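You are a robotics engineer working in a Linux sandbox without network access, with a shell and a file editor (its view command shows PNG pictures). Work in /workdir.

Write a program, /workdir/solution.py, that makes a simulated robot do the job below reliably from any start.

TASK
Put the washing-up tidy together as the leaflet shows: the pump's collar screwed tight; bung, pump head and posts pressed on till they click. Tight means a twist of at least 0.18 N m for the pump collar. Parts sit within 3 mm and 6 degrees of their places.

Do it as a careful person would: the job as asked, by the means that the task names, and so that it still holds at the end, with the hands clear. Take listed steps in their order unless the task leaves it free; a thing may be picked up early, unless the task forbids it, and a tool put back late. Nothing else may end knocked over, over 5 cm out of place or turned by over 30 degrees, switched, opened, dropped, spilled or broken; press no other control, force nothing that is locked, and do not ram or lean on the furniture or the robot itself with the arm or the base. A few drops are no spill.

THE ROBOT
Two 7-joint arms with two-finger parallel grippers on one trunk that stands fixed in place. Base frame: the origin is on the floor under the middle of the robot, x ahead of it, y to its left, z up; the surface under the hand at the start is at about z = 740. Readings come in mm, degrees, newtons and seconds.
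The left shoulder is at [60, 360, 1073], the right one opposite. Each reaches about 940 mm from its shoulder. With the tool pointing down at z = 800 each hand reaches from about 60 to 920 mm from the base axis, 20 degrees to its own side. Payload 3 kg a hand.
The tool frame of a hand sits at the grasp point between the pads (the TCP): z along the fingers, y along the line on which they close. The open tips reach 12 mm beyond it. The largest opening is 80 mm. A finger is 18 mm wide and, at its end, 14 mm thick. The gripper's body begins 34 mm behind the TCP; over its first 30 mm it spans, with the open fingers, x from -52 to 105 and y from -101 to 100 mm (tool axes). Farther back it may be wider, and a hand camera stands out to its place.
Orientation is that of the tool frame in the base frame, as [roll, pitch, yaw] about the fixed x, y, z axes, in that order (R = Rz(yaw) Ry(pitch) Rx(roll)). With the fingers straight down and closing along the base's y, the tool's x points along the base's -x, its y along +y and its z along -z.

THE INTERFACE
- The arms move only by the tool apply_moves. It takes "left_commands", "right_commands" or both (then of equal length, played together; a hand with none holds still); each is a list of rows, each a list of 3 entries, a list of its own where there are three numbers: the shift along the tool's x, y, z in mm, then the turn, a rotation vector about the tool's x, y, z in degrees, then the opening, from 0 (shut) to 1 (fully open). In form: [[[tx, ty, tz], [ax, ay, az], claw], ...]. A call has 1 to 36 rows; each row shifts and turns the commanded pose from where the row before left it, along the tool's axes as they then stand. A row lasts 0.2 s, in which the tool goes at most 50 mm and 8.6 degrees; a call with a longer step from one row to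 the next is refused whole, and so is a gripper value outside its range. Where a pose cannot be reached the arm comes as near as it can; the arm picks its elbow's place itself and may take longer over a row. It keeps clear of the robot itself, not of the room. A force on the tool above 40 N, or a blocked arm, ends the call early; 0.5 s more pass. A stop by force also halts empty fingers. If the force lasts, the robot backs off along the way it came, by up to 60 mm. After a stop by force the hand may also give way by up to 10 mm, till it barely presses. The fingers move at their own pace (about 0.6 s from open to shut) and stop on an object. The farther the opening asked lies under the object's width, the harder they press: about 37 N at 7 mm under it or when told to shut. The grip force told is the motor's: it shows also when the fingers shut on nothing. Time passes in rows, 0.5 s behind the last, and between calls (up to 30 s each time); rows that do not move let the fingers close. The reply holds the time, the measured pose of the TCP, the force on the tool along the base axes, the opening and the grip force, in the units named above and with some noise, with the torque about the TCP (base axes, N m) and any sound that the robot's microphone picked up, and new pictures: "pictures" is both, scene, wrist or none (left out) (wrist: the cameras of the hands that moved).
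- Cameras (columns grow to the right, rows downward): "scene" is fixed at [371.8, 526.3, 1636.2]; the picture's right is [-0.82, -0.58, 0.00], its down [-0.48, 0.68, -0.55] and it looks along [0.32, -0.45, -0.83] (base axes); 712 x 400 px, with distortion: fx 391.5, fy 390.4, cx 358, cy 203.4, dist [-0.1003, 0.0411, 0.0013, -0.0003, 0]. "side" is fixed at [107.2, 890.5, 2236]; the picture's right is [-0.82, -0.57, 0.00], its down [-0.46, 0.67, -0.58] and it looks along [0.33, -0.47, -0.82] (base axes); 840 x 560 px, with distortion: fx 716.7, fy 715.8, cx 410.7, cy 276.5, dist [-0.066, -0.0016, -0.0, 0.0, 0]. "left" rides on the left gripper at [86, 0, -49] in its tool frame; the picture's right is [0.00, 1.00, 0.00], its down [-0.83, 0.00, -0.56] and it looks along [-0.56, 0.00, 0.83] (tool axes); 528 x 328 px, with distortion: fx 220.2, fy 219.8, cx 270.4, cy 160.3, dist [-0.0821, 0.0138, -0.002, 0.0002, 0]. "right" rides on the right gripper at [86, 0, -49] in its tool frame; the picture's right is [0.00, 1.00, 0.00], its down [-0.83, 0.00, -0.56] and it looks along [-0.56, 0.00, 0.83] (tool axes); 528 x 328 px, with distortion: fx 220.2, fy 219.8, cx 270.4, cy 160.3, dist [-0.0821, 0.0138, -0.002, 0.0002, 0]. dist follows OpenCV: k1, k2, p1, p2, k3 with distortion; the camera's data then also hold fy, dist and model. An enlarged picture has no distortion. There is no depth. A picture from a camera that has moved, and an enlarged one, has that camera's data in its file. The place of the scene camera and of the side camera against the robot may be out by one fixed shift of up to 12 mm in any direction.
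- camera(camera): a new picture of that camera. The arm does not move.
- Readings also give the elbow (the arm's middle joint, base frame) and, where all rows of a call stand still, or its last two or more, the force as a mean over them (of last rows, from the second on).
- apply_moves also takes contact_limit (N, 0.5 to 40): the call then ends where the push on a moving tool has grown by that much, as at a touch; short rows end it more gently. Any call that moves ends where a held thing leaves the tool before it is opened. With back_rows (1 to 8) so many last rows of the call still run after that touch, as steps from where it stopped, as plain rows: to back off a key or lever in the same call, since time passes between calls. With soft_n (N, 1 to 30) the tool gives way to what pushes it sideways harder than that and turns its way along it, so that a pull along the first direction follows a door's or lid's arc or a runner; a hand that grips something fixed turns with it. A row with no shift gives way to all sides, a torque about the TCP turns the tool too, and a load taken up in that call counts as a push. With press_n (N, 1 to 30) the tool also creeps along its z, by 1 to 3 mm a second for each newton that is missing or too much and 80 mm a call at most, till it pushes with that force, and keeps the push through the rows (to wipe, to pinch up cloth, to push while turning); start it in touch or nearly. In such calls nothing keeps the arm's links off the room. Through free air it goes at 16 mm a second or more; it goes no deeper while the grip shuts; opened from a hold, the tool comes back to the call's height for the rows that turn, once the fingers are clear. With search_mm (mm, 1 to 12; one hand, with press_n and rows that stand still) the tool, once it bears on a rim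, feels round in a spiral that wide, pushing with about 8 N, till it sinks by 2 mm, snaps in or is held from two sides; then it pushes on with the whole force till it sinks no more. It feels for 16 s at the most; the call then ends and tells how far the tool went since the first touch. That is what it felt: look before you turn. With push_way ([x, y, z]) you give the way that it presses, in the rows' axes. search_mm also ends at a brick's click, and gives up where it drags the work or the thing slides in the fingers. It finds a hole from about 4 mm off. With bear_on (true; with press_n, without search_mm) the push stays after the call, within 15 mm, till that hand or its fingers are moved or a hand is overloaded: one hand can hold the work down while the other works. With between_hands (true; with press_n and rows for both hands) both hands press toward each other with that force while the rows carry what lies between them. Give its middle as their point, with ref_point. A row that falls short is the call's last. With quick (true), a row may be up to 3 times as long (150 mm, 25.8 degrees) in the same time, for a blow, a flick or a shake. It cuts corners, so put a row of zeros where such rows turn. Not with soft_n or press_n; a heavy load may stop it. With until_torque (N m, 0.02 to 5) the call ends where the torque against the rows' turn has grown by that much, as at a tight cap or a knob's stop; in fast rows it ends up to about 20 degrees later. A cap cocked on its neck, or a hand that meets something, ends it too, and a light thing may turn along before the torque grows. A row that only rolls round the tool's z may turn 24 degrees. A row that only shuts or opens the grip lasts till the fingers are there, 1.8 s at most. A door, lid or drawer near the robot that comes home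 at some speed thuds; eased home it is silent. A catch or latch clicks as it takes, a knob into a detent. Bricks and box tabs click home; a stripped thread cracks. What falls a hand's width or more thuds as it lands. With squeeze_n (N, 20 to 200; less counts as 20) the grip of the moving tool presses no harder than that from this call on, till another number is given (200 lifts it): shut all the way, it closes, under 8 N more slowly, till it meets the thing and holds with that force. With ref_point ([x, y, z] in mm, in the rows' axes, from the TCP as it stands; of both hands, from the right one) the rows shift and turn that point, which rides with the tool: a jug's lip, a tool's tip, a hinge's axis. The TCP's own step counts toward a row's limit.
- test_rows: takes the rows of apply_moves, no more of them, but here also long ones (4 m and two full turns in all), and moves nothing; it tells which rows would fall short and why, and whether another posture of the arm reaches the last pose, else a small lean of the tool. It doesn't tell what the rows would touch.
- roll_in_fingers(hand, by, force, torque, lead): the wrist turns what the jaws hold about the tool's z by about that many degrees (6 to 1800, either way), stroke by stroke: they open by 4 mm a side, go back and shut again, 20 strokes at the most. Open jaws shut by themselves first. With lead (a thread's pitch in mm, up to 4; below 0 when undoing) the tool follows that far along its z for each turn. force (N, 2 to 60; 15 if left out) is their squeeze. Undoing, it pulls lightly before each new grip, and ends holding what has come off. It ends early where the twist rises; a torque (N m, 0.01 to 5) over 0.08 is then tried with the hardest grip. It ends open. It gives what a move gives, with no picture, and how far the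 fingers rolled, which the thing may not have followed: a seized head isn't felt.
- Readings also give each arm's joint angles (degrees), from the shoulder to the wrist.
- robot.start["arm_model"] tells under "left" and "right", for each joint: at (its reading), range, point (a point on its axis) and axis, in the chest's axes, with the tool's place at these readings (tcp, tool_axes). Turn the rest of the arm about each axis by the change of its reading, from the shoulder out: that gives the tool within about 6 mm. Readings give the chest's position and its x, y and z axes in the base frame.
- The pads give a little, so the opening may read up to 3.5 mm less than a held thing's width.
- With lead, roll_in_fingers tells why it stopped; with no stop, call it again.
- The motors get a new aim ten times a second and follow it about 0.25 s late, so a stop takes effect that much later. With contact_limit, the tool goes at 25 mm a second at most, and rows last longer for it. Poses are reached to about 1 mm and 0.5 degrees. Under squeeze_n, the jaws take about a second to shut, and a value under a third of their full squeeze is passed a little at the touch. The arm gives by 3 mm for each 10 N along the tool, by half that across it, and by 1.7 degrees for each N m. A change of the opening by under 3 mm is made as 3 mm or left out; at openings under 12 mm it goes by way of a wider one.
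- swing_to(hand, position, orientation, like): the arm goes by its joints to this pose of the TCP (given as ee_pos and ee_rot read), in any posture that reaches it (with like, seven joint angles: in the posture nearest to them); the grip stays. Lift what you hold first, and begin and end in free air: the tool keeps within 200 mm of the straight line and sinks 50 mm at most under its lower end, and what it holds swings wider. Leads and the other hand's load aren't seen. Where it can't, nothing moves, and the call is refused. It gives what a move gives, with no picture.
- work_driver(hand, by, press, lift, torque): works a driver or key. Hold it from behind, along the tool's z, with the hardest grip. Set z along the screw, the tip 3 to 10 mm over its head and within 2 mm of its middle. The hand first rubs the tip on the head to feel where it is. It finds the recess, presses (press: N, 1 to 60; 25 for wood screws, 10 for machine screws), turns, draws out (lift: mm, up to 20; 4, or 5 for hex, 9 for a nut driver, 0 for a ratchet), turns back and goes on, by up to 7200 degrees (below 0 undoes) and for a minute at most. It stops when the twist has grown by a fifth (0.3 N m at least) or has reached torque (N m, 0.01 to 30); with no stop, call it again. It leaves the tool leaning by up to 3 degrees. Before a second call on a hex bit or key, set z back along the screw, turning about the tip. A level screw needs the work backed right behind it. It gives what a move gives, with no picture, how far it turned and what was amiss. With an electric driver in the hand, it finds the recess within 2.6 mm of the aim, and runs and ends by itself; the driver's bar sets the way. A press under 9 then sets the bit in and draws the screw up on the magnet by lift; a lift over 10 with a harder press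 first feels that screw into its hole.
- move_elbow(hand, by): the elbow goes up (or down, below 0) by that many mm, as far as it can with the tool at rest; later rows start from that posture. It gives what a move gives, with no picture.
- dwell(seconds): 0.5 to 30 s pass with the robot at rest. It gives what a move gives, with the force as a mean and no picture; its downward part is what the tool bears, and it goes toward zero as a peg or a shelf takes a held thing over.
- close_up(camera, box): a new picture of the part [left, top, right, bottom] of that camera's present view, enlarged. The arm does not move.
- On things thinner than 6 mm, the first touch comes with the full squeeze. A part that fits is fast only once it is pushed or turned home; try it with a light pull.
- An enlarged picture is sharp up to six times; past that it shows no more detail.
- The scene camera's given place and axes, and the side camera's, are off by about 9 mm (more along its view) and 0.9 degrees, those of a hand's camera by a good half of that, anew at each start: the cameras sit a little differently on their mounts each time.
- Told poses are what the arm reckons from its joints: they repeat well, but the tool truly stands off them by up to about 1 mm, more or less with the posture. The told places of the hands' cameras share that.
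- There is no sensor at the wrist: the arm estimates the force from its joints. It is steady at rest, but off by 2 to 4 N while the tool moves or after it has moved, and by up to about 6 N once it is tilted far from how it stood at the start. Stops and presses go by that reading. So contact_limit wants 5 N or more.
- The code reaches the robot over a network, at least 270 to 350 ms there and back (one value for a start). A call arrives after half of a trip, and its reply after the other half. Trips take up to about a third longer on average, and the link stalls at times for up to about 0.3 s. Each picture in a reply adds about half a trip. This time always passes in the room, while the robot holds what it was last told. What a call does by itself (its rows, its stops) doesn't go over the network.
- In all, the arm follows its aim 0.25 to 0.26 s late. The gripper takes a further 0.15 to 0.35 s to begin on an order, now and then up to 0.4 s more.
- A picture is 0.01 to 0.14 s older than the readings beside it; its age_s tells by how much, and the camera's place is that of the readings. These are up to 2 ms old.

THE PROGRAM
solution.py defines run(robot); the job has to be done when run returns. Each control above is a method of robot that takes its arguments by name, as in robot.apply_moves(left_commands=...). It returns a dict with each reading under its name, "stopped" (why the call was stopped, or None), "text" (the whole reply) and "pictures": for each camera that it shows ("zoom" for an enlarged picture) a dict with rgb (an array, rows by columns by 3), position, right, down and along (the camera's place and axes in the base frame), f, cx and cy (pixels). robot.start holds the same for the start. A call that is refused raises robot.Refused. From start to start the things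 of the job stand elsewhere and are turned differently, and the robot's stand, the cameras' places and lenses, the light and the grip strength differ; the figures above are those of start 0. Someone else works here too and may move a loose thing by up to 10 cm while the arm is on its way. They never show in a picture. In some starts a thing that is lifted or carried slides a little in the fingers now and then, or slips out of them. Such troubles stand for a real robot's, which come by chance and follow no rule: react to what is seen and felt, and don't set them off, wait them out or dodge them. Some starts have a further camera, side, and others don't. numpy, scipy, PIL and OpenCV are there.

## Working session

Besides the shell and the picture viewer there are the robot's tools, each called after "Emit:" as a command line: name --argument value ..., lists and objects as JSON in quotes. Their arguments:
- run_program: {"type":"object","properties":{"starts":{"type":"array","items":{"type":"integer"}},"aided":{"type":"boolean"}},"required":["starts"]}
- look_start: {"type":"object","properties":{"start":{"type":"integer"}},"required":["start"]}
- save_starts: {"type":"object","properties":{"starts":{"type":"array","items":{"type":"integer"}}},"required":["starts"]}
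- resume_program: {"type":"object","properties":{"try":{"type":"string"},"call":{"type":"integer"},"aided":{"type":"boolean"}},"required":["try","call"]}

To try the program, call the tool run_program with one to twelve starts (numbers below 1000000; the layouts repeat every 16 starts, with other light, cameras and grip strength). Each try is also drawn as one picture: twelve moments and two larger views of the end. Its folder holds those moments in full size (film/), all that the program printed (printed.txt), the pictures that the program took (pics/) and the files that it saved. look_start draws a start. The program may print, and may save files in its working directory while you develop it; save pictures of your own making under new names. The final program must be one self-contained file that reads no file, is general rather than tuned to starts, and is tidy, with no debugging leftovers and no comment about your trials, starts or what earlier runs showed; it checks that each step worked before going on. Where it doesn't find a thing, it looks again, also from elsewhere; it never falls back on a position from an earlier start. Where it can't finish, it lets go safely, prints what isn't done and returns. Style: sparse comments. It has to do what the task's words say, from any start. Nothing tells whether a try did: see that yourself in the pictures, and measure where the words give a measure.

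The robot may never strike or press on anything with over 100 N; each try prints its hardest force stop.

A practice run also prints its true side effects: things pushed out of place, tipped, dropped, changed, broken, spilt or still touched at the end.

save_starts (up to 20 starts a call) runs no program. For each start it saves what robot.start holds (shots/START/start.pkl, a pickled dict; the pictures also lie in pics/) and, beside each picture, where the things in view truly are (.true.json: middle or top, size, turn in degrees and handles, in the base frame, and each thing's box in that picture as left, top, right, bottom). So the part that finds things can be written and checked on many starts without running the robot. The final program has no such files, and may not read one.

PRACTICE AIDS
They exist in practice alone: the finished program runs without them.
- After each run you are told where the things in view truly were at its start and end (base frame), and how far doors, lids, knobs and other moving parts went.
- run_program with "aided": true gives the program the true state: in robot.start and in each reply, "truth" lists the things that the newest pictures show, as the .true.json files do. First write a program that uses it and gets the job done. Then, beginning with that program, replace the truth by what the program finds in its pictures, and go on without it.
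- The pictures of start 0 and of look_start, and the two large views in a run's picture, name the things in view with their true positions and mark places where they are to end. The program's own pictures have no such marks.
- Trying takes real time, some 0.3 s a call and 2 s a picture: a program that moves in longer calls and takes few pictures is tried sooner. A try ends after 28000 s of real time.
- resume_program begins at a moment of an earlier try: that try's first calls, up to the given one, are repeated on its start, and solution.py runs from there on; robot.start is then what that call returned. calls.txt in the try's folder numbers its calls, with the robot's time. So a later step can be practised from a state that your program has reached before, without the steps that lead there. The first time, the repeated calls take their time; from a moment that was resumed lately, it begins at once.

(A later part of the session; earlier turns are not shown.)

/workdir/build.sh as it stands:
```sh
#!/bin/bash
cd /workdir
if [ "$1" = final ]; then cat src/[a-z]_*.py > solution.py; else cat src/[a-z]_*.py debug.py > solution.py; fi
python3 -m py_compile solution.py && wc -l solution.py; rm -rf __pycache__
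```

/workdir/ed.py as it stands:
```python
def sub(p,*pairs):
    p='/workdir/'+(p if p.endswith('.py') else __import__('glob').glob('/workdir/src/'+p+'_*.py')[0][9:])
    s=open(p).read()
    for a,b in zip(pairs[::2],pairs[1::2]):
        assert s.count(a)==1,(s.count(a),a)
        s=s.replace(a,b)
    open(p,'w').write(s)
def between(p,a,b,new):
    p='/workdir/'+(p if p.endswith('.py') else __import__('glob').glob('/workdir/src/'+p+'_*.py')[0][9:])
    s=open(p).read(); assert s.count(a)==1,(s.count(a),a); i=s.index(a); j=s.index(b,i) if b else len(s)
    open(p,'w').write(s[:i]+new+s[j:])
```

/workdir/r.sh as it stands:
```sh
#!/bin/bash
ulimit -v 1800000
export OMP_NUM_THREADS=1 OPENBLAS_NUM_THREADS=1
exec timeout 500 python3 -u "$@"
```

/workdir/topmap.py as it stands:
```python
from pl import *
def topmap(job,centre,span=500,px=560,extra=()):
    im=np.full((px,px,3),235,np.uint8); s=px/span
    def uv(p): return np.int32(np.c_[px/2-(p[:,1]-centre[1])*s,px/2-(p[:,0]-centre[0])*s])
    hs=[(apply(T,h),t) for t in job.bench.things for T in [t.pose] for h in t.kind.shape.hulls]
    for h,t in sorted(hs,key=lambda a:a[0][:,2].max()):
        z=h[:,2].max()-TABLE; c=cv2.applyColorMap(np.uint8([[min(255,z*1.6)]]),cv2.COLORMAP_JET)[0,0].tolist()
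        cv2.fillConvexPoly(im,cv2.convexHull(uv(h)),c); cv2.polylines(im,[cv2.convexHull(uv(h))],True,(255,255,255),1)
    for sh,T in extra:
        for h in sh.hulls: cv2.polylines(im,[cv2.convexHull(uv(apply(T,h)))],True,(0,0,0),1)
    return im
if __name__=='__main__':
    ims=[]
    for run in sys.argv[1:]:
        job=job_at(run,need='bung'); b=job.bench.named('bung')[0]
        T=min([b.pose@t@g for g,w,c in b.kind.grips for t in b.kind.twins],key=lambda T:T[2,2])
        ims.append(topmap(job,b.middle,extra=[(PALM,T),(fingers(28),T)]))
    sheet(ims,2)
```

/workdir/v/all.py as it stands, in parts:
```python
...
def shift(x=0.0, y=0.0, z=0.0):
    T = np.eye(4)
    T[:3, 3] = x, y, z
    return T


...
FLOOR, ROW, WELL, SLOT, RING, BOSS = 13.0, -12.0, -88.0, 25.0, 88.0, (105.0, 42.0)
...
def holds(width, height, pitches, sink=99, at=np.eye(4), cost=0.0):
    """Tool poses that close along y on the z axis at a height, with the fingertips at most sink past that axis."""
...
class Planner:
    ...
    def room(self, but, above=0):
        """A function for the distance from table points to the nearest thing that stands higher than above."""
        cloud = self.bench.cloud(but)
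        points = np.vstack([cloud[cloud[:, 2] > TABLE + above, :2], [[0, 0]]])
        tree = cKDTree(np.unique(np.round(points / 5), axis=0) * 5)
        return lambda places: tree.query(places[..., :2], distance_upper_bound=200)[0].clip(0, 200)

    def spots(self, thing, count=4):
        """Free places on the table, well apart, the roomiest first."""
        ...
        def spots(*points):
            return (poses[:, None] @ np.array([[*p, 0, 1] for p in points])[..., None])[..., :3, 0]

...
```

View /workdir/v/a.png

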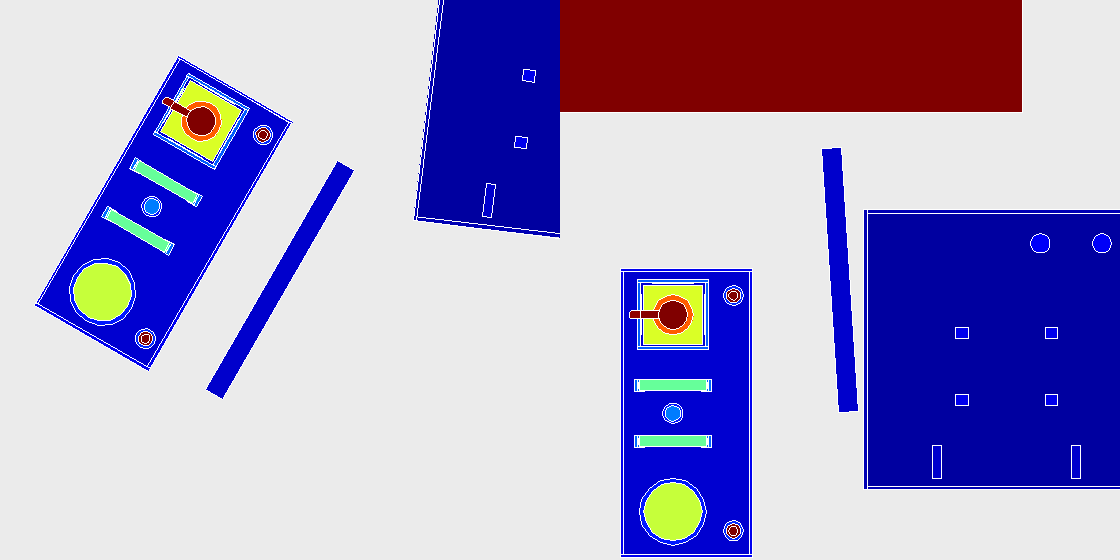

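```bash
cd /workdir && python3 - <<'E'
from ed import sub,between
sub('b',"""for x in (0, -30, 30) for z in (9, 13.7, 16.5)
          for grip in holds(18, z, (0, 10, 20), at=shift(x), cost=abs(x) / 15 + z / 8)]""","""for x in (0, -30, 30, -60, 60, -85, 85) for z in (9, 13.7, 16.5)
          for grip in holds(18, z, (0, 10, 20, 35), at=shift(x), cost=abs(x) / 10 + z / 8)]""")
sub('f',"""        tall = self.room(base, 45)(spots((WELL, ROW), (0, ROW), (RING, ROW))).min(1)
        excess = [(75 - room) / 22, (190 - tall) / 35, (430""","""        low, tall = (self.room(base, z)(spots((WELL, ROW), (0, ROW), (RING, ROW))).min(1) for z in (10, 45))
        excess = [(75 - room) / 22, (160 - low) / 15, (190 - tall) / 35, (430""")
E
./r.sh dry.py '[10]' 2 3; ./build.sh
```

```text
2 base:l1v <570.0 160.0 740.0 t0.0 y150.0>[1s] bar:l2
3 base:r1v <550.0 100.0 740.0 t0.0 y180.0>[1s] bar:r11
1977 solution.py
```

Emit:
run_program --starts '[16,17,18,19]' --aided true

```text
start 16: the program ran to its end; ended at 998 s after 600 calls; force stops 0; side effects: none; picture: runs/016_start16/film.png
truly, at the start (base frame, mm): tidy base middle [735.0, 61.0, 758.0], turned -176.0 degrees; square soap flask middle [853.0, 253.0, 788.0], turned -67.0 degrees; pump tube middle [826.0, 386.0, 809.0], turned -100.0 degrees; sponge divider middle [730.0, -200.0, 777.0], turned -98.0 degrees; sponge divider middle [718.0, -279.0, 777.0], turned -98.0 degrees; brush holder middle [822.0, -193.0, 784.0], turned -98.0 degrees; bamboo bar middle [725.0, -43.0, 746.0], turned 2.0 degrees; pump collar middle [731.0, 508.0, 754.0], turned 165.0 degrees; pump head middle [708.0, 452.0, 759.0], turned -100.0 degrees; drain bung middle [772.0, 405.0, 754.0], turned -176.0 degrees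; rail post middle [828.0, -285.0, 827.0], turned -98.0 degrees; rail post middle [820.0, -340.0, 827.0], turned -98.0 degrees; rail insert middle [739.0, -242.0, 749.0], turned -98.0 degrees; pump insert middle [761.0, 448.0, 785.0], turned -100.0 degrees
truly, at the end (base frame, mm): tidy base middle [490.0, -83.0, 758.0], turned -90.0 degrees; square soap flask middle [853.0, 253.0, 788.0], turned -67.0 degrees; pump tube middle [826.0, 386.0, 809.0], turned -100.0 degrees; sponge divider middle [730.0, -200.0, 777.0], turned -98.0 degrees; sponge divider middle [718.0, -279.0, 777.0], turned -98.0 degrees; brush holder middle [822.0, -193.0, 784.0], turned -98.0 degrees; bamboo bar middle [725.0, -43.0, 746.0], turned 2.0 degrees; pump collar middle [731.0, 508.0, 754.0], turned 165.0 degrees; pump head middle [708.0, 452.0, 759.0], turned -100.0 degrees; drain bung middle [463.0, -89.0, 763.0], turned -112.0 degrees; rail post middle [828.0, -285.0, 827.0], turned -98.0 degrees; rail post middle [820.0, -340.0, 827.0], turned -98.0 degrees
Trying again: the left arm fell short of its aim
Trying again: the cameras do not agree on the base
Trying again: the bung cannot be put down as it is held
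Trying again: the bung was not found
Trying again: the bung was not found
Trying again: the bung was not found
Trying again: the bung was not found
Trying again: the bung was not found
Trying again: the bung was not found
Trying again: the bung was not found
Trying again: the bung was not found
Trying again: the bung was not found
Not done: bung, flask, tube, collar, head, divider, divider, cup, post, post, bar.

start 17: the program ran to its end; ended at 1114 s after 573 calls; force stops 0; side effects: none; picture: runs/016_start17/film.png
truly, at the start (base frame, mm): tidy base middle [710.0, 35.0, 758.0], turned 81.0 degrees; square soap flask middle [937.0, 161.0, 788.0], turned -164.0 degrees; pump tube middle [770.0, 352.0, 809.0], turned -94.0 degrees; sponge divider middle [684.0, -230.0, 777.0], turned -82.0 degrees; sponge divider middle [696.0, -309.0, 777.0], turned -82.0 degrees; brush holder middle [771.0, -197.0, 784.0], turned -82.0 degrees; bamboo bar middle [496.0, -129.0, 751.0], turned -30.0 degrees; pump collar middle [674.0, 470.0, 754.0], turned -94.0 degrees; pump head middle [645.0, 373.0, 759.0], turned -180.0 degrees; drain bung middle [694.0, 348.0, 754.0], turned 68.0 degrees; rail post middle [803.0, -284.0, 827.0], turned -82.0 degrees; rail post middle [811.0, -338.0, 827.0], turned -82.0 degrees; rail insert middle [705.0, -267.0, 749.0], turned -82.0 degrees; pump insert middle [699.0, 408.0, 785.0], turned -94.0 degrees
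truly, at the end (base frame, mm): tidy base middle [551.0, 60.0, 758.0], turned 135.0 degrees; square soap flask middle [621.0, 7.0, 801.0], turned 45.0 degrees; pump tube middle [621.0, 7.0, 827.0], turned -147.0 degrees; sponge divider middle [577.0, 52.0, 785.0], turned -45.0 degrees; sponge divider middle [542.0, 86.0, 785.0], turned -45.0 degrees; brush holder middle [497.0, 131.0, 792.0], turned -75.0 degrees; bamboo bar middle [522.0, 30.0, 908.0], turned -45.0 degrees; pump collar middle [621.0, 7.0, 847.0], turned -82.0 degrees; pump head middle [630.0, 16.0, 887.0], turned 136.0 degrees; drain bung middle [559.0, 69.0, 767.0], turned 75.0 degrees; rail post middle [595.0, -44.0, 836.0], turned -89.0 degrees; rail post middle [447.0, 105.0, 836.0], turned 60.0 degrees; pump insert middle [699.0, 408.0, 785.0], turned -94.0 degrees
Trying again: the base was not where it had been seen
The tidy is assembled.

start 18: the program ran to its end; ended at 1076 s after 552 calls; force stops 0; side effects: none; picture: runs/016_start18/film.png
truly, at the start (base frame, mm): tidy base middle [660.0, 104.0, 758.0], turned 144.0 degrees; square soap flask middle [665.0, 293.0, 788.0], turned -114.0 degrees; pump tube middle [725.0, 450.0, 809.0], turned -90.0 degrees; sponge divider middle [637.0, -155.0, 777.0], turned -98.0 degrees; sponge divider middle [627.0, -234.0, 777.0], turned -98.0 degrees; brush holder middle [729.0, -147.0, 784.0], turned -98.0 degrees; bamboo bar middle [551.0, -183.0, 758.0], turned -98.0 degrees; pump collar middle [684.0, 501.0, 754.0], turned 117.0 degrees; pump head middle [611.0, 483.0, 759.0], turned -95.0 degrees; drain bung middle [628.0, 454.0, 754.0], turned 19.0 degrees; rail post middle [737.0, -239.0, 827.0],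 turned -98.0 degrees; rail post middle [730.0, -293.0, 827.0], turned -98.0 degrees; rail insert middle [647.0, -196.0, 749.0], turned -98.0 degrees; pump insert middle [650.0, 500.0, 785.0], turned -90.0 degrees
truly, at the end (base frame, mm): tidy base middle [549.0, 100.0, 758.0], turned 165.0 degrees; square soap flask middle [637.0, 88.0, 801.0], turned -107.0 degrees; pump tube middle [637.0, 88.0, 827.0], turned 171.0 degrees; sponge divider middle [577.0, 105.0, 785.0], turned 164.0 degrees; sponge divider middle [529.0, 118.0, 785.0], turned -15.0 degrees; brush holder middle [468.0, 135.0, 792.0], turned 30.0 degrees; bamboo bar middle [537.0, 59.0, 908.0], turned -15.0 degrees; pump collar middle [637.0, 88.0, 847.0], turned 142.0 degrees; pump head middle [641.0, 100.0, 887.0], turned 165.0 degrees; drain bung middle [552.0, 111.0, 767.0], turned -42.0 degrees; rail post middle [437.0, 87.0, 836.0], turned 30.0 degrees; rail post middle [639.0, 31.0, 836.0], turned -120.0 degrees; pump insert middle [656.0, 502.0, 785.0], turned -90.0 degrees
The tidy is assembled.

start 19: the program ran to its end; ended at 1199 s after 609 calls; force stops 1, the hardest at 40 N; side effects: none; picture: runs/016_start19/film.png
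truly, at the start (base frame, mm): tidy base middle [700.0, 2.0, 758.0], turned -131.0 degrees; square soap flask middle [948.0, 182.0, 788.0], turned -121.0 degrees; pump tube middle [820.0, 247.0, 809.0], turned -96.0 degrees; sponge divider middle [747.0, -355.0, 777.0], turned -96.0 degrees; sponge divider middle [739.0, -435.0, 777.0], turned -96.0 degrees; brush holder middle [838.0, -344.0, 784.0], turned -96.0 degrees; bamboo bar middle [572.0, -297.0, 752.0], turned -5.0 degrees; pump collar middle [728.0, 368.0, 754.0], turned -96.0 degrees; pump head middle [803.0, 352.0, 759.0], turned 125.0 degrees; drain bung middle [753.0, 242.0, 754.0], turned 41.0 degrees; rail post middle [850.0, -436.0, 827.0], turned -96.0 degrees; rail post middle [844.0, -490.0, 827.0], turned -96.0 degrees; pump insert middle [751.0, 305.0, 785.0], turned -96.0 degrees; rail insert middle [758.0, -397.0, 749.0], turned -96.0 degrees
truly, at the end (base frame, mm): tidy base middle [491.0, 0.0, 758.0], turned 89.0 degrees; square soap flask middle [501.0, -87.0, 801.0], turned -2.0 degrees; pump tube middle [501.0, -87.0, 827.0], turned 164.0 degrees; sponge divider middle [503.0, -24.0, 785.0], turned -91.0 degrees; sponge divider middle [503.0, 25.0, 785.0], turned -91.0 degrees; brush holder middle [505.0, 88.0, 792.0], turned -14.0 degrees; bamboo bar middle [448.0, 1.0, 908.0], turned 89.0 degrees; pump collar middle [501.0, -87.0, 847.0], turned -148.0 degrees; pump head middle [514.0, -87.0, 887.0], turned 91.0 degrees; drain bung middle [503.0, 0.0, 767.0], turned 57.0 degrees; rail post middle [447.0, -104.0, 836.0], turned 31.0 degrees; rail post middle [451.0, 106.0, 836.0], turned 61.0 degrees
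Trying again: the hand missed the base
The tidy is assembled.
```

```bash
cd /workdir && ls runs | tail -8 && wc -l src/* && ls runs/016_start16 && wc runs/016_start16/log.txt && cat runs/016_start16/printed.txt | head -50
```

```text
015_start18
015_start19
015_start20
015_start24
016_start16
016_start17
016_start18
016_start19
  282 src/a_geom.py
  171 src/b_models.py
  271 src/c_vision.py
  251 src/d_find.py
  157 src/e_arm.py
  188 src/f_plan.py
  564 src/g_job.py
 1884 total
calls.txt
film
film.png
log.txt
pics
printed.txt
solution.py
v031.png
v060.png
v061.png
v062.png
v065.png
v066.png
v067.png
views.pkl
  481  4388 29040 runs/016_start16/log.txt
Trying again: the left arm fell short of its aim
Trying again: the cameras do not agree on the base
Trying again: the bung cannot be put down as it is held
Trying again: the bung was not found
Trying again: the bung was not found
Trying again: the bung was not found
Trying again: the bung was not found
Trying again: the bung was not found
Trying again: the bung was not found
Trying again: the bung was not found
Trying again: the bung was not found
Trying again: the bung was not found
Not done: bung, flask, tube, collar, head, divider, divider, cup, post, post, bar.
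```

```bash
cd /workdir && cat src/g_job.py
```

```text
# ---------------------------------------------------------------- the job

# A part's pose on the base, how far above it the part meets a rim, and whether it clicks.
Seat = collections.namedtuple("Seat", "name place entry clicks")
LEAFLET_STEPS = (
    Seat("bung", shift(0, ROW, 13.5), 7.2, True),
    Seat("flask", shift(WELL, ROW, FLOOR), 22, False),
    Seat("tube", shift(WELL, ROW, FLOOR + 14), 82, False),
    Seat("collar", shift(WELL, ROW, FLOOR + 94), 40, False),
    Seat("head", shift(WELL, ROW, FLOOR + 120), 13, True),
    Seat("divider", shift(-SLOT, ROW, FLOOR), 24, False),
    Seat("divider", shift(SLOT, ROW, FLOOR), 24, False),
    Seat("cup", shift(RING, ROW, FLOOR), 11, False),
    Seat("post", shift(-BOSS[0], BOSS[1], 14.5), 12, True),
    Seat("post", shift(*BOSS, 14.5), 12, True),
    Seat("bar", shift(0, BOSS[1], 163), 14.5, False))
HOSTS = {"tube": ("flask", 96), "collar": ("flask", 96), "head": ("tube", 120)}
THREAD, TWIST, LEAN = 9.0, 0.3, 10.0
TABLE_AREA = (250, -640), (1080, 740)
POKES = [(0, 0)] + [(r * np.cos(a), r * np.sin(a)) for r, n in ((1.1, 4), (2.2, 8)) for a in np.arange(n) * 2 * np.pi / n]


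def widened(points, margin):
    return np.vstack([points + margin * np.array(d) for d in itertools.product((-1, 1), (-1, 1), (0,))])


def around(shape, T, margin):
    return widened(apply(T, shape.corners), margin)


class Job:
    def __init__(self, robot):
        self.robot, self.bench = robot, Bench()
        self.arms = [Arm(robot, "left"), Arm(robot, "right")]
        self.planner = Planner(self.bench, self.arms)
        self.base, self.fitted, self.done = None, {}, set()
        self.lost, self.sweeps = [], 0

    # ------------------------------------------------------------ getting about

    def travel(self, arm, T):
        self.make_way(arm)
        self.go(arm, T)

    def make_way(self, arm):
        for other in self.arms:
            if other is not arm:
                self.park(other)

    def go(self, arm, T):
        route = self.planner.route(arm, T)
        if not arm.able(route):
            self.planner.banned.append((arm, T))
            raise Trouble(f"the {arm.name} arm cannot get to {np.round(T[:3, 3])}")
        arm.follow(route)

    def park(self, arm):
        if arm.side * arm.aim[1, 3] < 380 or arm.aim[2, 3] < 1060 or arm.aim[0, 3] > 560:
            self.go(arm, shift(470, 480 * arm.side, 1100) @ DOWN)

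    def watch(self, target, distance, slant, yaws=range(0, 360, 20), arms=None):
        """Brings a free hand's camera to look at a point; returns that arm."""
        cloud, found = self.bench.cloud(), []
        for arm, extra in itertools.product(arms or [arm for arm in self.arms if not arm.load], (0, 15)):
            tools = self.planner.viewpoints(arm, target, distance + 4 * extra, slant + extra, yaws)
            cost, T = self.planner.best(arm, tools, 80, cloud)
            found += [(cost + extra / 3, arm, T)] if T is not None else []
        if not found:
            raise Trouble(f"no camera can look at {np.round(target)}")
        _, arm, T = min(found, key=lambda one: one[0])
        arm.opening = 80
        self.travel(arm, T)
        return arm

    # ------------------------------------------------------------ finding things

    def sweep(self):
        """Pictures of the whole table, from three places with each hand, and from others each time."""
        views, aside = [], (0, 45, -45)[self.sweeps % 3]
        self.sweeps += 1
        for arm in self.arms:
            arm.opening, own = 0 if arm.load else 80, []
            for x, y, pitch in ((530, 100, 19), (680, 270, 20), (530, 400, 19)):
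                self.travel(arm, shift(x - abs(aside), (y + aside) * arm.side, 1105) @ turn("y", pitch) @ DOWN)
                load = [(arm.load.kind.shape, arm.at @ arm.held)] if arm.load else []
                own += [arm.close_up([u, v, u + 284, v + 176], load) for u in (0, 244) for v in (0, 152)]
            if arm.lens.wood is None:
                learn_wood(own)
            views += own
        return views

    def calibrate(self, guess, distances, doubt):
        """Looks at the base from several sides with each hand, to learn how the cameras sit."""
        views = []
        for arm, yaw, distance in itertools.product(self.arms, (-70, 0, 70), distances):
            yaws = heading(guess[:3, 3] - arm.shoulder) + yaw + np.array([-10, 0, 10])
            with contextlib.suppress(Trouble):
                self.watch(guess[:3, 3], distance, 25, yaws, [arm])
                views.append(arm.look(around(BASE, guess, 15)))
        return calibrate(views, guess, doubt * np.array([1, 1, 0.7, 0.09, 0.09, 0.2]), 1 + len(distances))

    def recalibrate(self):
        """Near and far views at the place of work tell a camera's shift from its turn."""
        self.free_hands()
        found = self.calibrate(self.base.pose, [175, 300], 5)
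        if found is None:
            self.lost.append(self.base)
            raise Trouble("the cameras do not agree on the base")
        self.base.pose = found

    def survey(self):
        """Finds everything that is neither fitted nor held."""
        views = self.sweep()
        if self.base is None:
            guess = self.bench.search(Scan(views, *TABLE_AREA), KINDS["base"], [0])[1]
            found = None if guess is None else self.calibrate(guess, [320], 14)
            if found is None:
                raise Trouble("the base was not found")
            self.base = Thing(KINDS["base"], found)
        scan = Scan(views, *TABLE_AREA)
        self.bench.sides, self.lost = scan.table(), []
        self.bench.things = [self.base, *self.fitted.values()]
        guess = scan.leaflet()
        T, edges, _ = self.bench.refit(showing(views, LEAFLET, guess), KINDS["leaflet"], guess, 20)
        self.bench.things.append(Thing(KINDS["leaflet"], T if edges > 0.5 else guess))
        self.bench.things += [arm.load for arm in self.arms if arm.load and arm.load is not self.base]
        if self.sweeps > 1:
            self.relocate(self.base, scan)
        for kind in TRAYS:
            self.discover(scan, kind)
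        scan = Scan(views, *TABLE_AREA, self.bench.clutter())
        for kind in PARTS:
            for _ in range(len(self.bench.named(kind.name)), sum(seat.name == kind.name for seat in LEAFLET_STEPS)):
                self.discover(scan, kind)

    def discover(self, scan, kind):
        """Adds a thing of this kind to the bench if it is seen; one that has fallen over has to fit clearly better."""
        usual = 2 if kind.name == "bung" else 1
        worth, T = self.bench.search(scan, kind, range(usual))
        if worth < 0.9:
            rival, other = self.bench.search(scan, kind, range(usual, len(kind.rests)))
            T = other if rival > worth + 0.08 else T
        if T is not None:
            self.bench.things.append(Thing(kind, T))

    def relocate(self, thing, scan):
        worth, T = self.bench.search(scan, thing.kind, range(len(thing.kind.rests)), thing)
        if T is not None:
            thing.pose = T
        return T is not None

    def seek(self, thing):
        """Looks for a thing near where it last was, and failing that over the whole table."""
        if thing not in self.bench.things:
            return
        centre, views = np.r_[thing.middle[:2], TABLE], []
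        reach = 135 + thing.kind.shape.reach
        self.bench.things.remove(thing)
        try:
            arms = None
            for yaws in (range(-70, -10, 10), range(20, 80, 10)):
                with contextlib.suppress(Trouble):
                    arms = [self.watch(centre, 2 * reach + 50, 20, yaws, arms)]
                    views.append(arms[0].look(widened(centre, 0.8 * reach)))
            found = views and self.relocate(thing, Scan(views, centre[:2] - reach, centre[:2] + reach,
                                                        self.bench.clutter()))
        finally:
            self.bench.things.append(thing)
        if not found:
            self.survey()

    def sight(self, view, thing, reach):
        """Corrects a loose or fitted thing's place from one picture; returns whether the picture shows it."""
        T, edges, colour = self.bench.refit([view], thing.kind, thing.pose, reach, thing)
        if edges > 0.5 and colour > 0.15:
            thing.pose = T
        return edges > 0.5 and colour > 0.15

    # ------------------------------------------------------------ taking and putting

    def pick(self, thing, move):
        arm, planned = move.arm, thing.pose
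        arm.opening = opening_for(move.width)
        try:
            self.travel(arm, move.take @ shift(z=-STANDOFF))
        except Trouble:
            self.planner.banned.append((arm, move.take))
            raise
        if not self.sight(arm.look(around(thing.kind.shape, planned, 12)), thing, 7):
            self.seek(thing)
            raise Trouble(f"the {thing.kind.name} was not where it had been seen")
        take = thing.kind.nearest(thing.pose, planned) @ inv(planned) @ move.take
        if self.planner.crowding(arm, take, arm.opening, self.bench.cloud()) == np.inf and gap(take, move.take)[0] > 2:
            raise Trouble(f"the {thing.kind.name} has to be taken another way")
        arm.line(take @ shift(z=-32))
        arm.trim(take @ shift(z=-32))
        arm.feel(32 * take[:3, 2], 9)
        if (take - arm.at)[:3, 3] @ take[:3, 2] < 3:
            arm.grip(0)
        if not thing.kind.thinnest - 4 < arm.width < move.width + 4.5 or arm.opening:
            arm.grip(opening_for(move.width))
            arm.line(take @ shift(z=-STANDOFF))
            self.planner.banned.append((arm, move.take))
            self.seek(thing)
            raise Trouble(f"the hand missed the {thing.kind.name}")
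        arm.load, arm.held = thing, shift(y=-(inv(arm.at) @ take)[1, 3]) @ inv(arm.at) @ thing.pose
        arm.offers = 0
        arm.line(shift(z=22) @ arm.aim, 7)

    def bring(self, arm, goals, rise):
        """Carries the load over the easiest of some goals; returns that goal."""
        thing, width = arm.load, arm.width
        tools = (np.array(goals)[:, None] @ thing.kind.twins @ inv(arm.held)).reshape(-1, 4, 4)
        self.make_way(arm)
        for _ in range(4):
            T = self.planner.best(arm, shift(z=1) @ tools, opening_for(width), self.bench.cloud(thing))[1]
            if T is None:
                break
            route = self.planner.route(arm, shift(z=rise - 1) @ T)
            if arm.able(route + [arm.coordinates(T)]):
                arm.follow(route)
                return shift(z=-1) @ T @ arm.held
            self.planner.banned.append((arm, T))
        raise Trouble(f"the {thing.kind.name} cannot be put down as it is held")

    def inspect(self, arm, points=np.zeros((0, 3))):
        """A picture of the load and some points; corrects how the load sits in the fingers."""
        shape = arm.load.kind.shape
        view = arm.look(np.vstack([around(shape, arm.at @ arm.held, 10), points]))
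        others, before = self.bench.solids(arm.load), arm.at @ arm.held
        best, best_share = before, 0.45
        for margin, doubt in ((0, [1.2, 0.6, 1.2, 0.5, 0.6, 1]), (0.04, [3, 1, 4, 1, 5, 2]), (0.08, [9, 2, 14, 2, 20, 3])):
            T = fit([view], shape, before, doubt, others, arm.at)
            share = view.match(shape, T, others)[0]
            if share > best_share + margin:
                best, best_share = T, share
        arm.held = inv(arm.at) @ (arm.load.kind.nearest(best, before) if arm.load.kind.fold == ROUND else best)
        arm.load.pose = arm.at @ arm.held
        return view

    def release(self, arm):
        if arm.load:
            arm.load.pose, arm.load = arm.at @ arm.held, None
        arm.grip(opening_for(arm.width))
        arm.line(arm.aim @ shift(z=-STANDOFF), 20)

    def set_down(self, arm, goals):
        thing = arm.load
        goal = self.bring(arm, goals, 24)
        self.inspect(arm)
        T = shift(z=12) @ thing.kind.nearest(goal, thing.pose) @ inv(arm.held)
        if lowest(fingers(round(arm.width)), T) > TABLE + 10:
            arm.line(T)
        arm.feel([0, 0, TABLE - 6 - lowest(thing.kind.shape, arm.aim @ arm.held)], 6.5, 2)
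        self.release(arm)
        thing.pose = shift(z=TABLE - lowest(thing.kind.shape, thing.pose)) @ thing.pose
        if not self.sight(arm.look(around(thing.kind.shape, thing.pose, 20)), thing, 14):
            self.seek(thing)

    def free_hands(self):
        """Sets down what a hand still holds, as it is held if no steady pose can be had."""
        for arm in self.arms:
            if arm.load:
                with contextlib.suppress(Trouble):
                    self.set_down(arm, self.planner.laid(arm.load))
            if arm.load:
                T = pose((arm.at @ arm.held)[:3, :3], [0, 0, 0])
                T = shift(z=TABLE - lowest(arm.load.kind.shape, T)) @ T
                self.set_down(arm, [shift(*spot) @ turn("z", yaw) @ T for spot in self.planner.spots(arm.load)
                                    for yaw in range(0, 360, 45)])

    def centre_base(self):
        """Moves the base to where both hands can work on it, unless it stands there."""
        self.free_hands()
        for _, T, stays in self.planner.base_places(self.base)[:60]:
            move = None if stays else self.planner.move(self.base, self.base.pose, [T], 25)
            if move:
                self.pick(self.base, move)
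                self.set_down(move.arm, [T])
            if move or stays:
                return

    # ------------------------------------------------------------ fitting a part

    def goal(self, seat):
        T = self.base.pose @ seat.place
        if seat.name in HOSTS:
            host, height = HOSTS[seat.name]
            T[:2, 3] = apply(self.bench.named(host)[0].pose, [0, 0, height])[:2]
        return T

    def goals(self, seat, slanted):
        """The hand's camera keeps a slanted hold from standing the bung quite upright, so it first goes in leaning."""
        goal = self.goal(seat)
        if seat.name == "bung" and slanted:
            return [shift(z=3) @ goal @ turn("z", yaw) @ turn("y", LEAN) for yaw in range(0, 360, 15)]
        return [goal]

    def align(self, arm, seat, lean):
        """Looks at the load and its seat, and brings the one right over the other."""
        mouth = shift(z=seat.entry) @ self.goal(seat)
        view = self.inspect(arm, apply(mouth, list(itertools.product((-45, 45), (-45, 45), (-20, 0)))))
        host = self.bench.named(HOSTS[seat.name][0])[0] if seat.name in HOSTS else self.base
        if not self.sight(view, host, 7 if host is self.base else 5):
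            self.lost.append(self.base)
            raise Trouble(f"the {host.kind.name} is not where it was")
        T = shift(z=seat.entry + 3) @ arm.load.kind.nearest(self.goal(seat) @ lean, arm.load.pose) @ inv(arm.held)
        arm.line(shift(z=max(0, arm.aim[2, 3] - T[2, 3])) @ T, 10)
        arm.feel([0, 0, T[2, 3] - arm.aim[2, 3] - 0.01], 8)
        return T

    def insert(self, arm, seat):
        """Lowers the load into its seat, feeling round for the way in where it meets a rim."""
        def left():
            return (arm.at @ arm.held)[2, 3] - self.goal(seat)[2, 3]

        goal = self.bring(arm, self.goals(seat, arm.held[2, 2] > -0.78), seat.entry + 12)
        lean = pose((inv(self.goal(seat)) @ goal)[:3, :3], 0)
        for k, poke in enumerate([(0, 0), *POKES]):
            if k in (0, 1, 6):
                T = self.align(arm, seat, lean)
            else:
                arm.line(shift(*poke) @ T, 10)
            arm.trim(shift(*poke) @ T)
            arm.feel([0, 0, -left() - 4], 11, 4 if seat.entry > 20 else 2)
            if left() < (seat.entry - min(3, seat.entry / 4) if seat.clicks else 2.5):
                return lean[2, 2] > 0.999
            arm.line(shift(z=seat.entry + 3 - left()) @ arm.aim, 10)
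        raise Trouble(f"the {seat.name} does not go into its place")

    def press(self, arm, travel, force):
        """Pushes straight down with a force; returns whether there was a click since the last time it was heard."""
        if not arm.feel([0, 0, -travel - 0.3 * force], force, 1.2):
            arm.line(shift(z=arm.at[2, 3] - arm.aim[2, 3]) @ arm.aim)
        return "snap" in arm.heard

    def handiest(self, tools, opening, thing):
        """The arm and the one of some tool poses with which a thing is best reached."""
        cloud = self.bench.cloud(thing)
        _, T, arm = min(((*self.planner.best(arm, tools, opening, cloud), arm) for arm in self.arms), key=lambda one: one[0])
        if T is None:
            raise Trouble(f"no hand can reach the {thing.kind.name}")
        return arm, T.copy()

    def poke_home(self, thing):
        """Presses a part home with the shut fingertips; returns whether it clicked."""
        top = shift(*apply(thing.pose, [0, 0, thing.kind.shape.corners[:, 2].max()]) + (12.3 + 8) * UP)
        arm, T = self.handiest(top @ np.array([turn("z", yaw) for yaw in range(0, 360, 15)]) @ DOWN, 0, thing)
        arm.opening, arm.heard = 0, ""
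        self.travel(arm, shift(z=12) @ T)
        arm.feel([0, 0, -24], 7)
        clicked = self.press(arm, 8, 33)
        arm.line(shift(z=STANDOFF) @ T)
        arm.grip(60)
        return clicked

    def height(self, index):
        """How far above its final place a picture shows a part, or None where it is not seen on its seat."""
        seat, thing = LEAFLET_STEPS[index], self.fitted[index]
        shape, others = thing.kind.shape, self.bench.solids(thing)
        goal = shift(z=-THREAD * (seat.name == "collar")) @ thing.kind.nearest(self.goal(seat), thing.pose)
        start = shift(z=np.clip(thing.pose[2, 3] - goal[2, 3], 0, 12)) @ goal
        top = apply(start, [0, 0, shape.corners[:, 2].max()])
        arm = min(self.arms, key=lambda arm: np.linalg.norm(arm.at[:3, 3] - top))
        for yaws in (None, range(0, 180, 20), range(180, 360, 20)):
            if yaws:
                arm = self.watch(top, 170, 35, yaws)
            elif np.linalg.norm(arm.at[:3, 3] - top) > 130:
                continue
            view = arm.look(around(shape, start, 15))
            lean = 3 if seat.name == "divider" else 0.5
            T = hunt([view], shape, start, start, [1.2, 1.2, 9, lean, lean, 3], others)
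            T = polish([view], shape, T, start, start, np.array([0.4, 0.4, 3, lean / 2, lean / 2, 2]), others)
            if view.match(shape, T, others)[0] > 0.45:
                thing.pose = T
                return T[2, 3] - goal[2, 3]
        return None

    def screw(self, index):
        """Turns the collar down its thread and tightens it."""
        collar, T = self.fitted[index], self.goal(LEAFLET_STEPS[index])
        seated = T[2, 3] - THREAD + 19
        T[:3, 3] = collar.pose[:3, 3] + 19 * UP
        arm, T = self.handiest(T @ collar.kind.twins @ DOWN, 56, collar)
        arm.opening = 56
        self.travel(arm, shift(z=40) @ T)
        self.sight(arm.look(around(COLLAR, collar.pose, 15)), collar, 5)
        T[:2, 3] = collar.pose[:2, 3]
        for _ in range(6):
            arm.line(T)
            arm.trim(T)
            arm.read(self.robot.roll_in_fingers(hand=arm.name, by=360, force=15, torque=TWIST, lead=3))
            arm.aim, arm.opening = arm.at, 56
            T = shift(z=max(arm.at[2, 3], seated) - T[2, 3]) @ T
            if "twist" in arm.stopped:
                break
        arm.line(T @ turn("z", -6))
        arm.line(T)
        arm.trim(shift(*T[:3, 3] - arm.at[:3, 3]) @ arm.at)
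        arm.play([arm.aim @ turn("z", 1.5)] * 3)
        free = arm.twist
        arm.grip(0)
        for _ in range(8):
            arm.play([arm.aim @ turn("z", 1.5)] * 3)
            if arm.twist - free > TWIST:
                break
        if arm.twist - free > 0.8 * TWIST:
            self.done.add(index)
        collar.pose = shift(z=seated - 19 - collar.pose[2, 3]) @ collar.pose
        self.release(arm)

    def clear_round(self, thing):
        """Sets aside the nearest part that stands in the hand's way; returns whether there was one."""
        others = [other for other in self.bench.named("flask", "cup", "collar", "head", "bung", "bar")
                  if other is not thing and other.base is None]
        skin = apply(thing.pose, thing.kind.shape.skin(4))
        gaps = [clearance(other.kind.shape, other.pose, skin, 110) for other in others]
        for k in np.argsort(gaps)[:np.count_nonzero(np.array(gaps) < 110)]:
            poses = [T for T in self.planner.laid(others[k]) if abs(T[2, 2] - others[k].pose[2, 2]) < 0.2]
            move = poses and self.planner.move(others[k], others[k].pose, poses)
            if move:
                self.pick(others[k], move)
                self.set_down(move.arm, [move.put])
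                return True
        return False

    def fetch(self, seat):
        """Takes up a part; returns the arm, or None where a thing was only set down elsewhere."""
        self.free_hands()
        loose = [thing for thing in self.bench.named(seat.name) if thing.base is None]
        if not loose:
            self.survey()
            raise Trouble(f"the {seat.name} was not found")
        plans = [(thing, *self.planner.fitting(thing, self.goals(seat, thing.pose[2, 2] < 0.7))) for thing in loose]
        plans = [plan for plan in plans if plan[1]]
        if not plans:
            if any(self.clear_round(thing) for thing in loose):
                return None
            self.lost += loose
            raise Trouble(f"the {seat.name} lies where neither hand can take it")
        thing, move, direct = min(plans, key=lambda plan: plan[1].cost + 20 * (not plan[2]))
        self.pick(thing, move)
        if direct:
            return move.arm
        self.set_down(move.arm, [move.put])
        return None

    def put(self, index):
        """Takes a part to its seat and lets go of it; returns whether it stands there as it should."""
        seat = LEAFLET_STEPS[index]
        holding = [arm for arm in self.arms if arm.load and arm.load.kind.name == seat.name and arm.offers < 3]
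        arm = holding[0] if holding else self.fetch(seat)
        if not arm:
            return False
        thing, arm.heard = arm.load, ""
        arm.offers += 1
        upright = self.insert(arm, seat)
        if upright and seat.clicks:
            self.press(arm, 6, 28)
        if seat.clicks and "snap" in arm.heard:
            self.done.add(index)
        self.release(arm)
        if upright or index in self.done:
            thing.attach(self.base)
            self.fitted[index] = thing
        elif not self.sight(arm.look(around(thing.kind.shape, thing.pose, 15)), thing, 4):
            self.lost.append(thing)
        return index in self.fitted

    def loosen(self, index):
        self.fitted.pop(index).attach(None)
        self.done.discard(index)

    def secure(self, index):
        """Checks that a part that was let go is on its seat, and presses or screws it home."""
        seat, thing = LEAFLET_STEPS[index], self.fitted[index]
        height, fast = self.height(index), seat.clicks or seat.name == "collar"
        if height is None and index in self.done:
            return
        if height is None or (height >= 4 and not fast):
            self.loosen(index)
            self.lost += [self.base, thing] * (height is None)
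            raise Trouble(f"the {seat.name} is not seen in its place")
        if fast and index not in self.done:
            if seat.name == "collar":
                self.screw(index)
            elif self.poke_home(thing) or height < 1:
                self.done.add(index)
            height = self.height(index) or 0
        if height >= 4 or (fast and index not in self.done):
            self.done.discard(index)
            raise Trouble(f"the {seat.name} is not home")
        self.done.add(index)
        thing.pose = shift(z=-height) @ thing.pose

    def review(self):
        """Looks the tidy over from both sides; a part that merely stands in it and is gone counts as loose again."""
        views, centre = [], apply(self.base.pose, [0, 0, 80])
        whole = BASE.carrying(self.bench.riders(self.base))
        for side in (90, 270):
            arm = self.watch(centre, 300, 35, heading(self.base.pose[:, 0]) + side + np.arange(-40, 41, 20))
            views.append(arm.look(around(whole, self.base.pose, 10)))
            if not self.sight(views[-1], self.base, 7):
                self.lost.append(self.base)
                raise Trouble("the base is not where it was")
        for index, thing in list(self.fitted.items()):
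            matches = [view.match(thing.kind.shape, thing.pose, self.bench.solids(thing)) for view in views]
            seen = [share for share, count in matches if count > 25]
            if thing.kind.name in ("divider", "cup", "bar") and seen and max(seen) < 0.3:
                self.done.discard(index)

    def fit_part(self, index):
        if index not in self.fitted and not self.put(index):
            return False
        self.secure(index)
        return True

    def attempt(self, action, tries):
        """Tries an action until it works, each time after looking for what went astray."""
        for _ in range(tries):
            try:
                while self.lost:
                    self.seek(self.lost.pop(0))
                if action() is not False:
                    return True
            except (Trouble, self.robot.Refused) as trouble:
                print(f"Trying again: {trouble}")
                self.lost += [arm.dropped for arm in self.arms if arm.dropped]
                for arm in self.arms:
                    arm.dropped = None
        return False

    def let_go(self):
        """Leaves both hands empty and clear of the work."""
        self.attempt(self.free_hands, 3)
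        for arm in self.arms:
            with contextlib.suppress(Trouble, self.robot.Refused):
                if arm.load:
                    arm.feel([0, 0, TABLE - lowest(arm.load.kind.shape, arm.aim @ arm.held)], 7)
                    self.release(arm)
                self.park(arm)

    def assemble(self):
        for index in range(len(LEAFLET_STEPS)):
            if index not in self.done and not self.attempt(functools.partial(self.fit_part, index), 12):
                return False
        return True

    def run(self):
        if self.attempt(self.survey, 4):
            self.attempt(self.centre_base, 4)
            self.attempt(self.recalibrate, 2)
            if self.assemble():
                self.attempt(self.review, 2)
                self.assemble()
        self.let_go()
        undone = [seat.name for index, seat in enumerate(LEAFLET_STEPS) if index not in self.done]
        print(f"Not done: {', '.join(undone)}." if undone else "The tidy is assembled.")


def run(robot):
    Job(robot).run()
```

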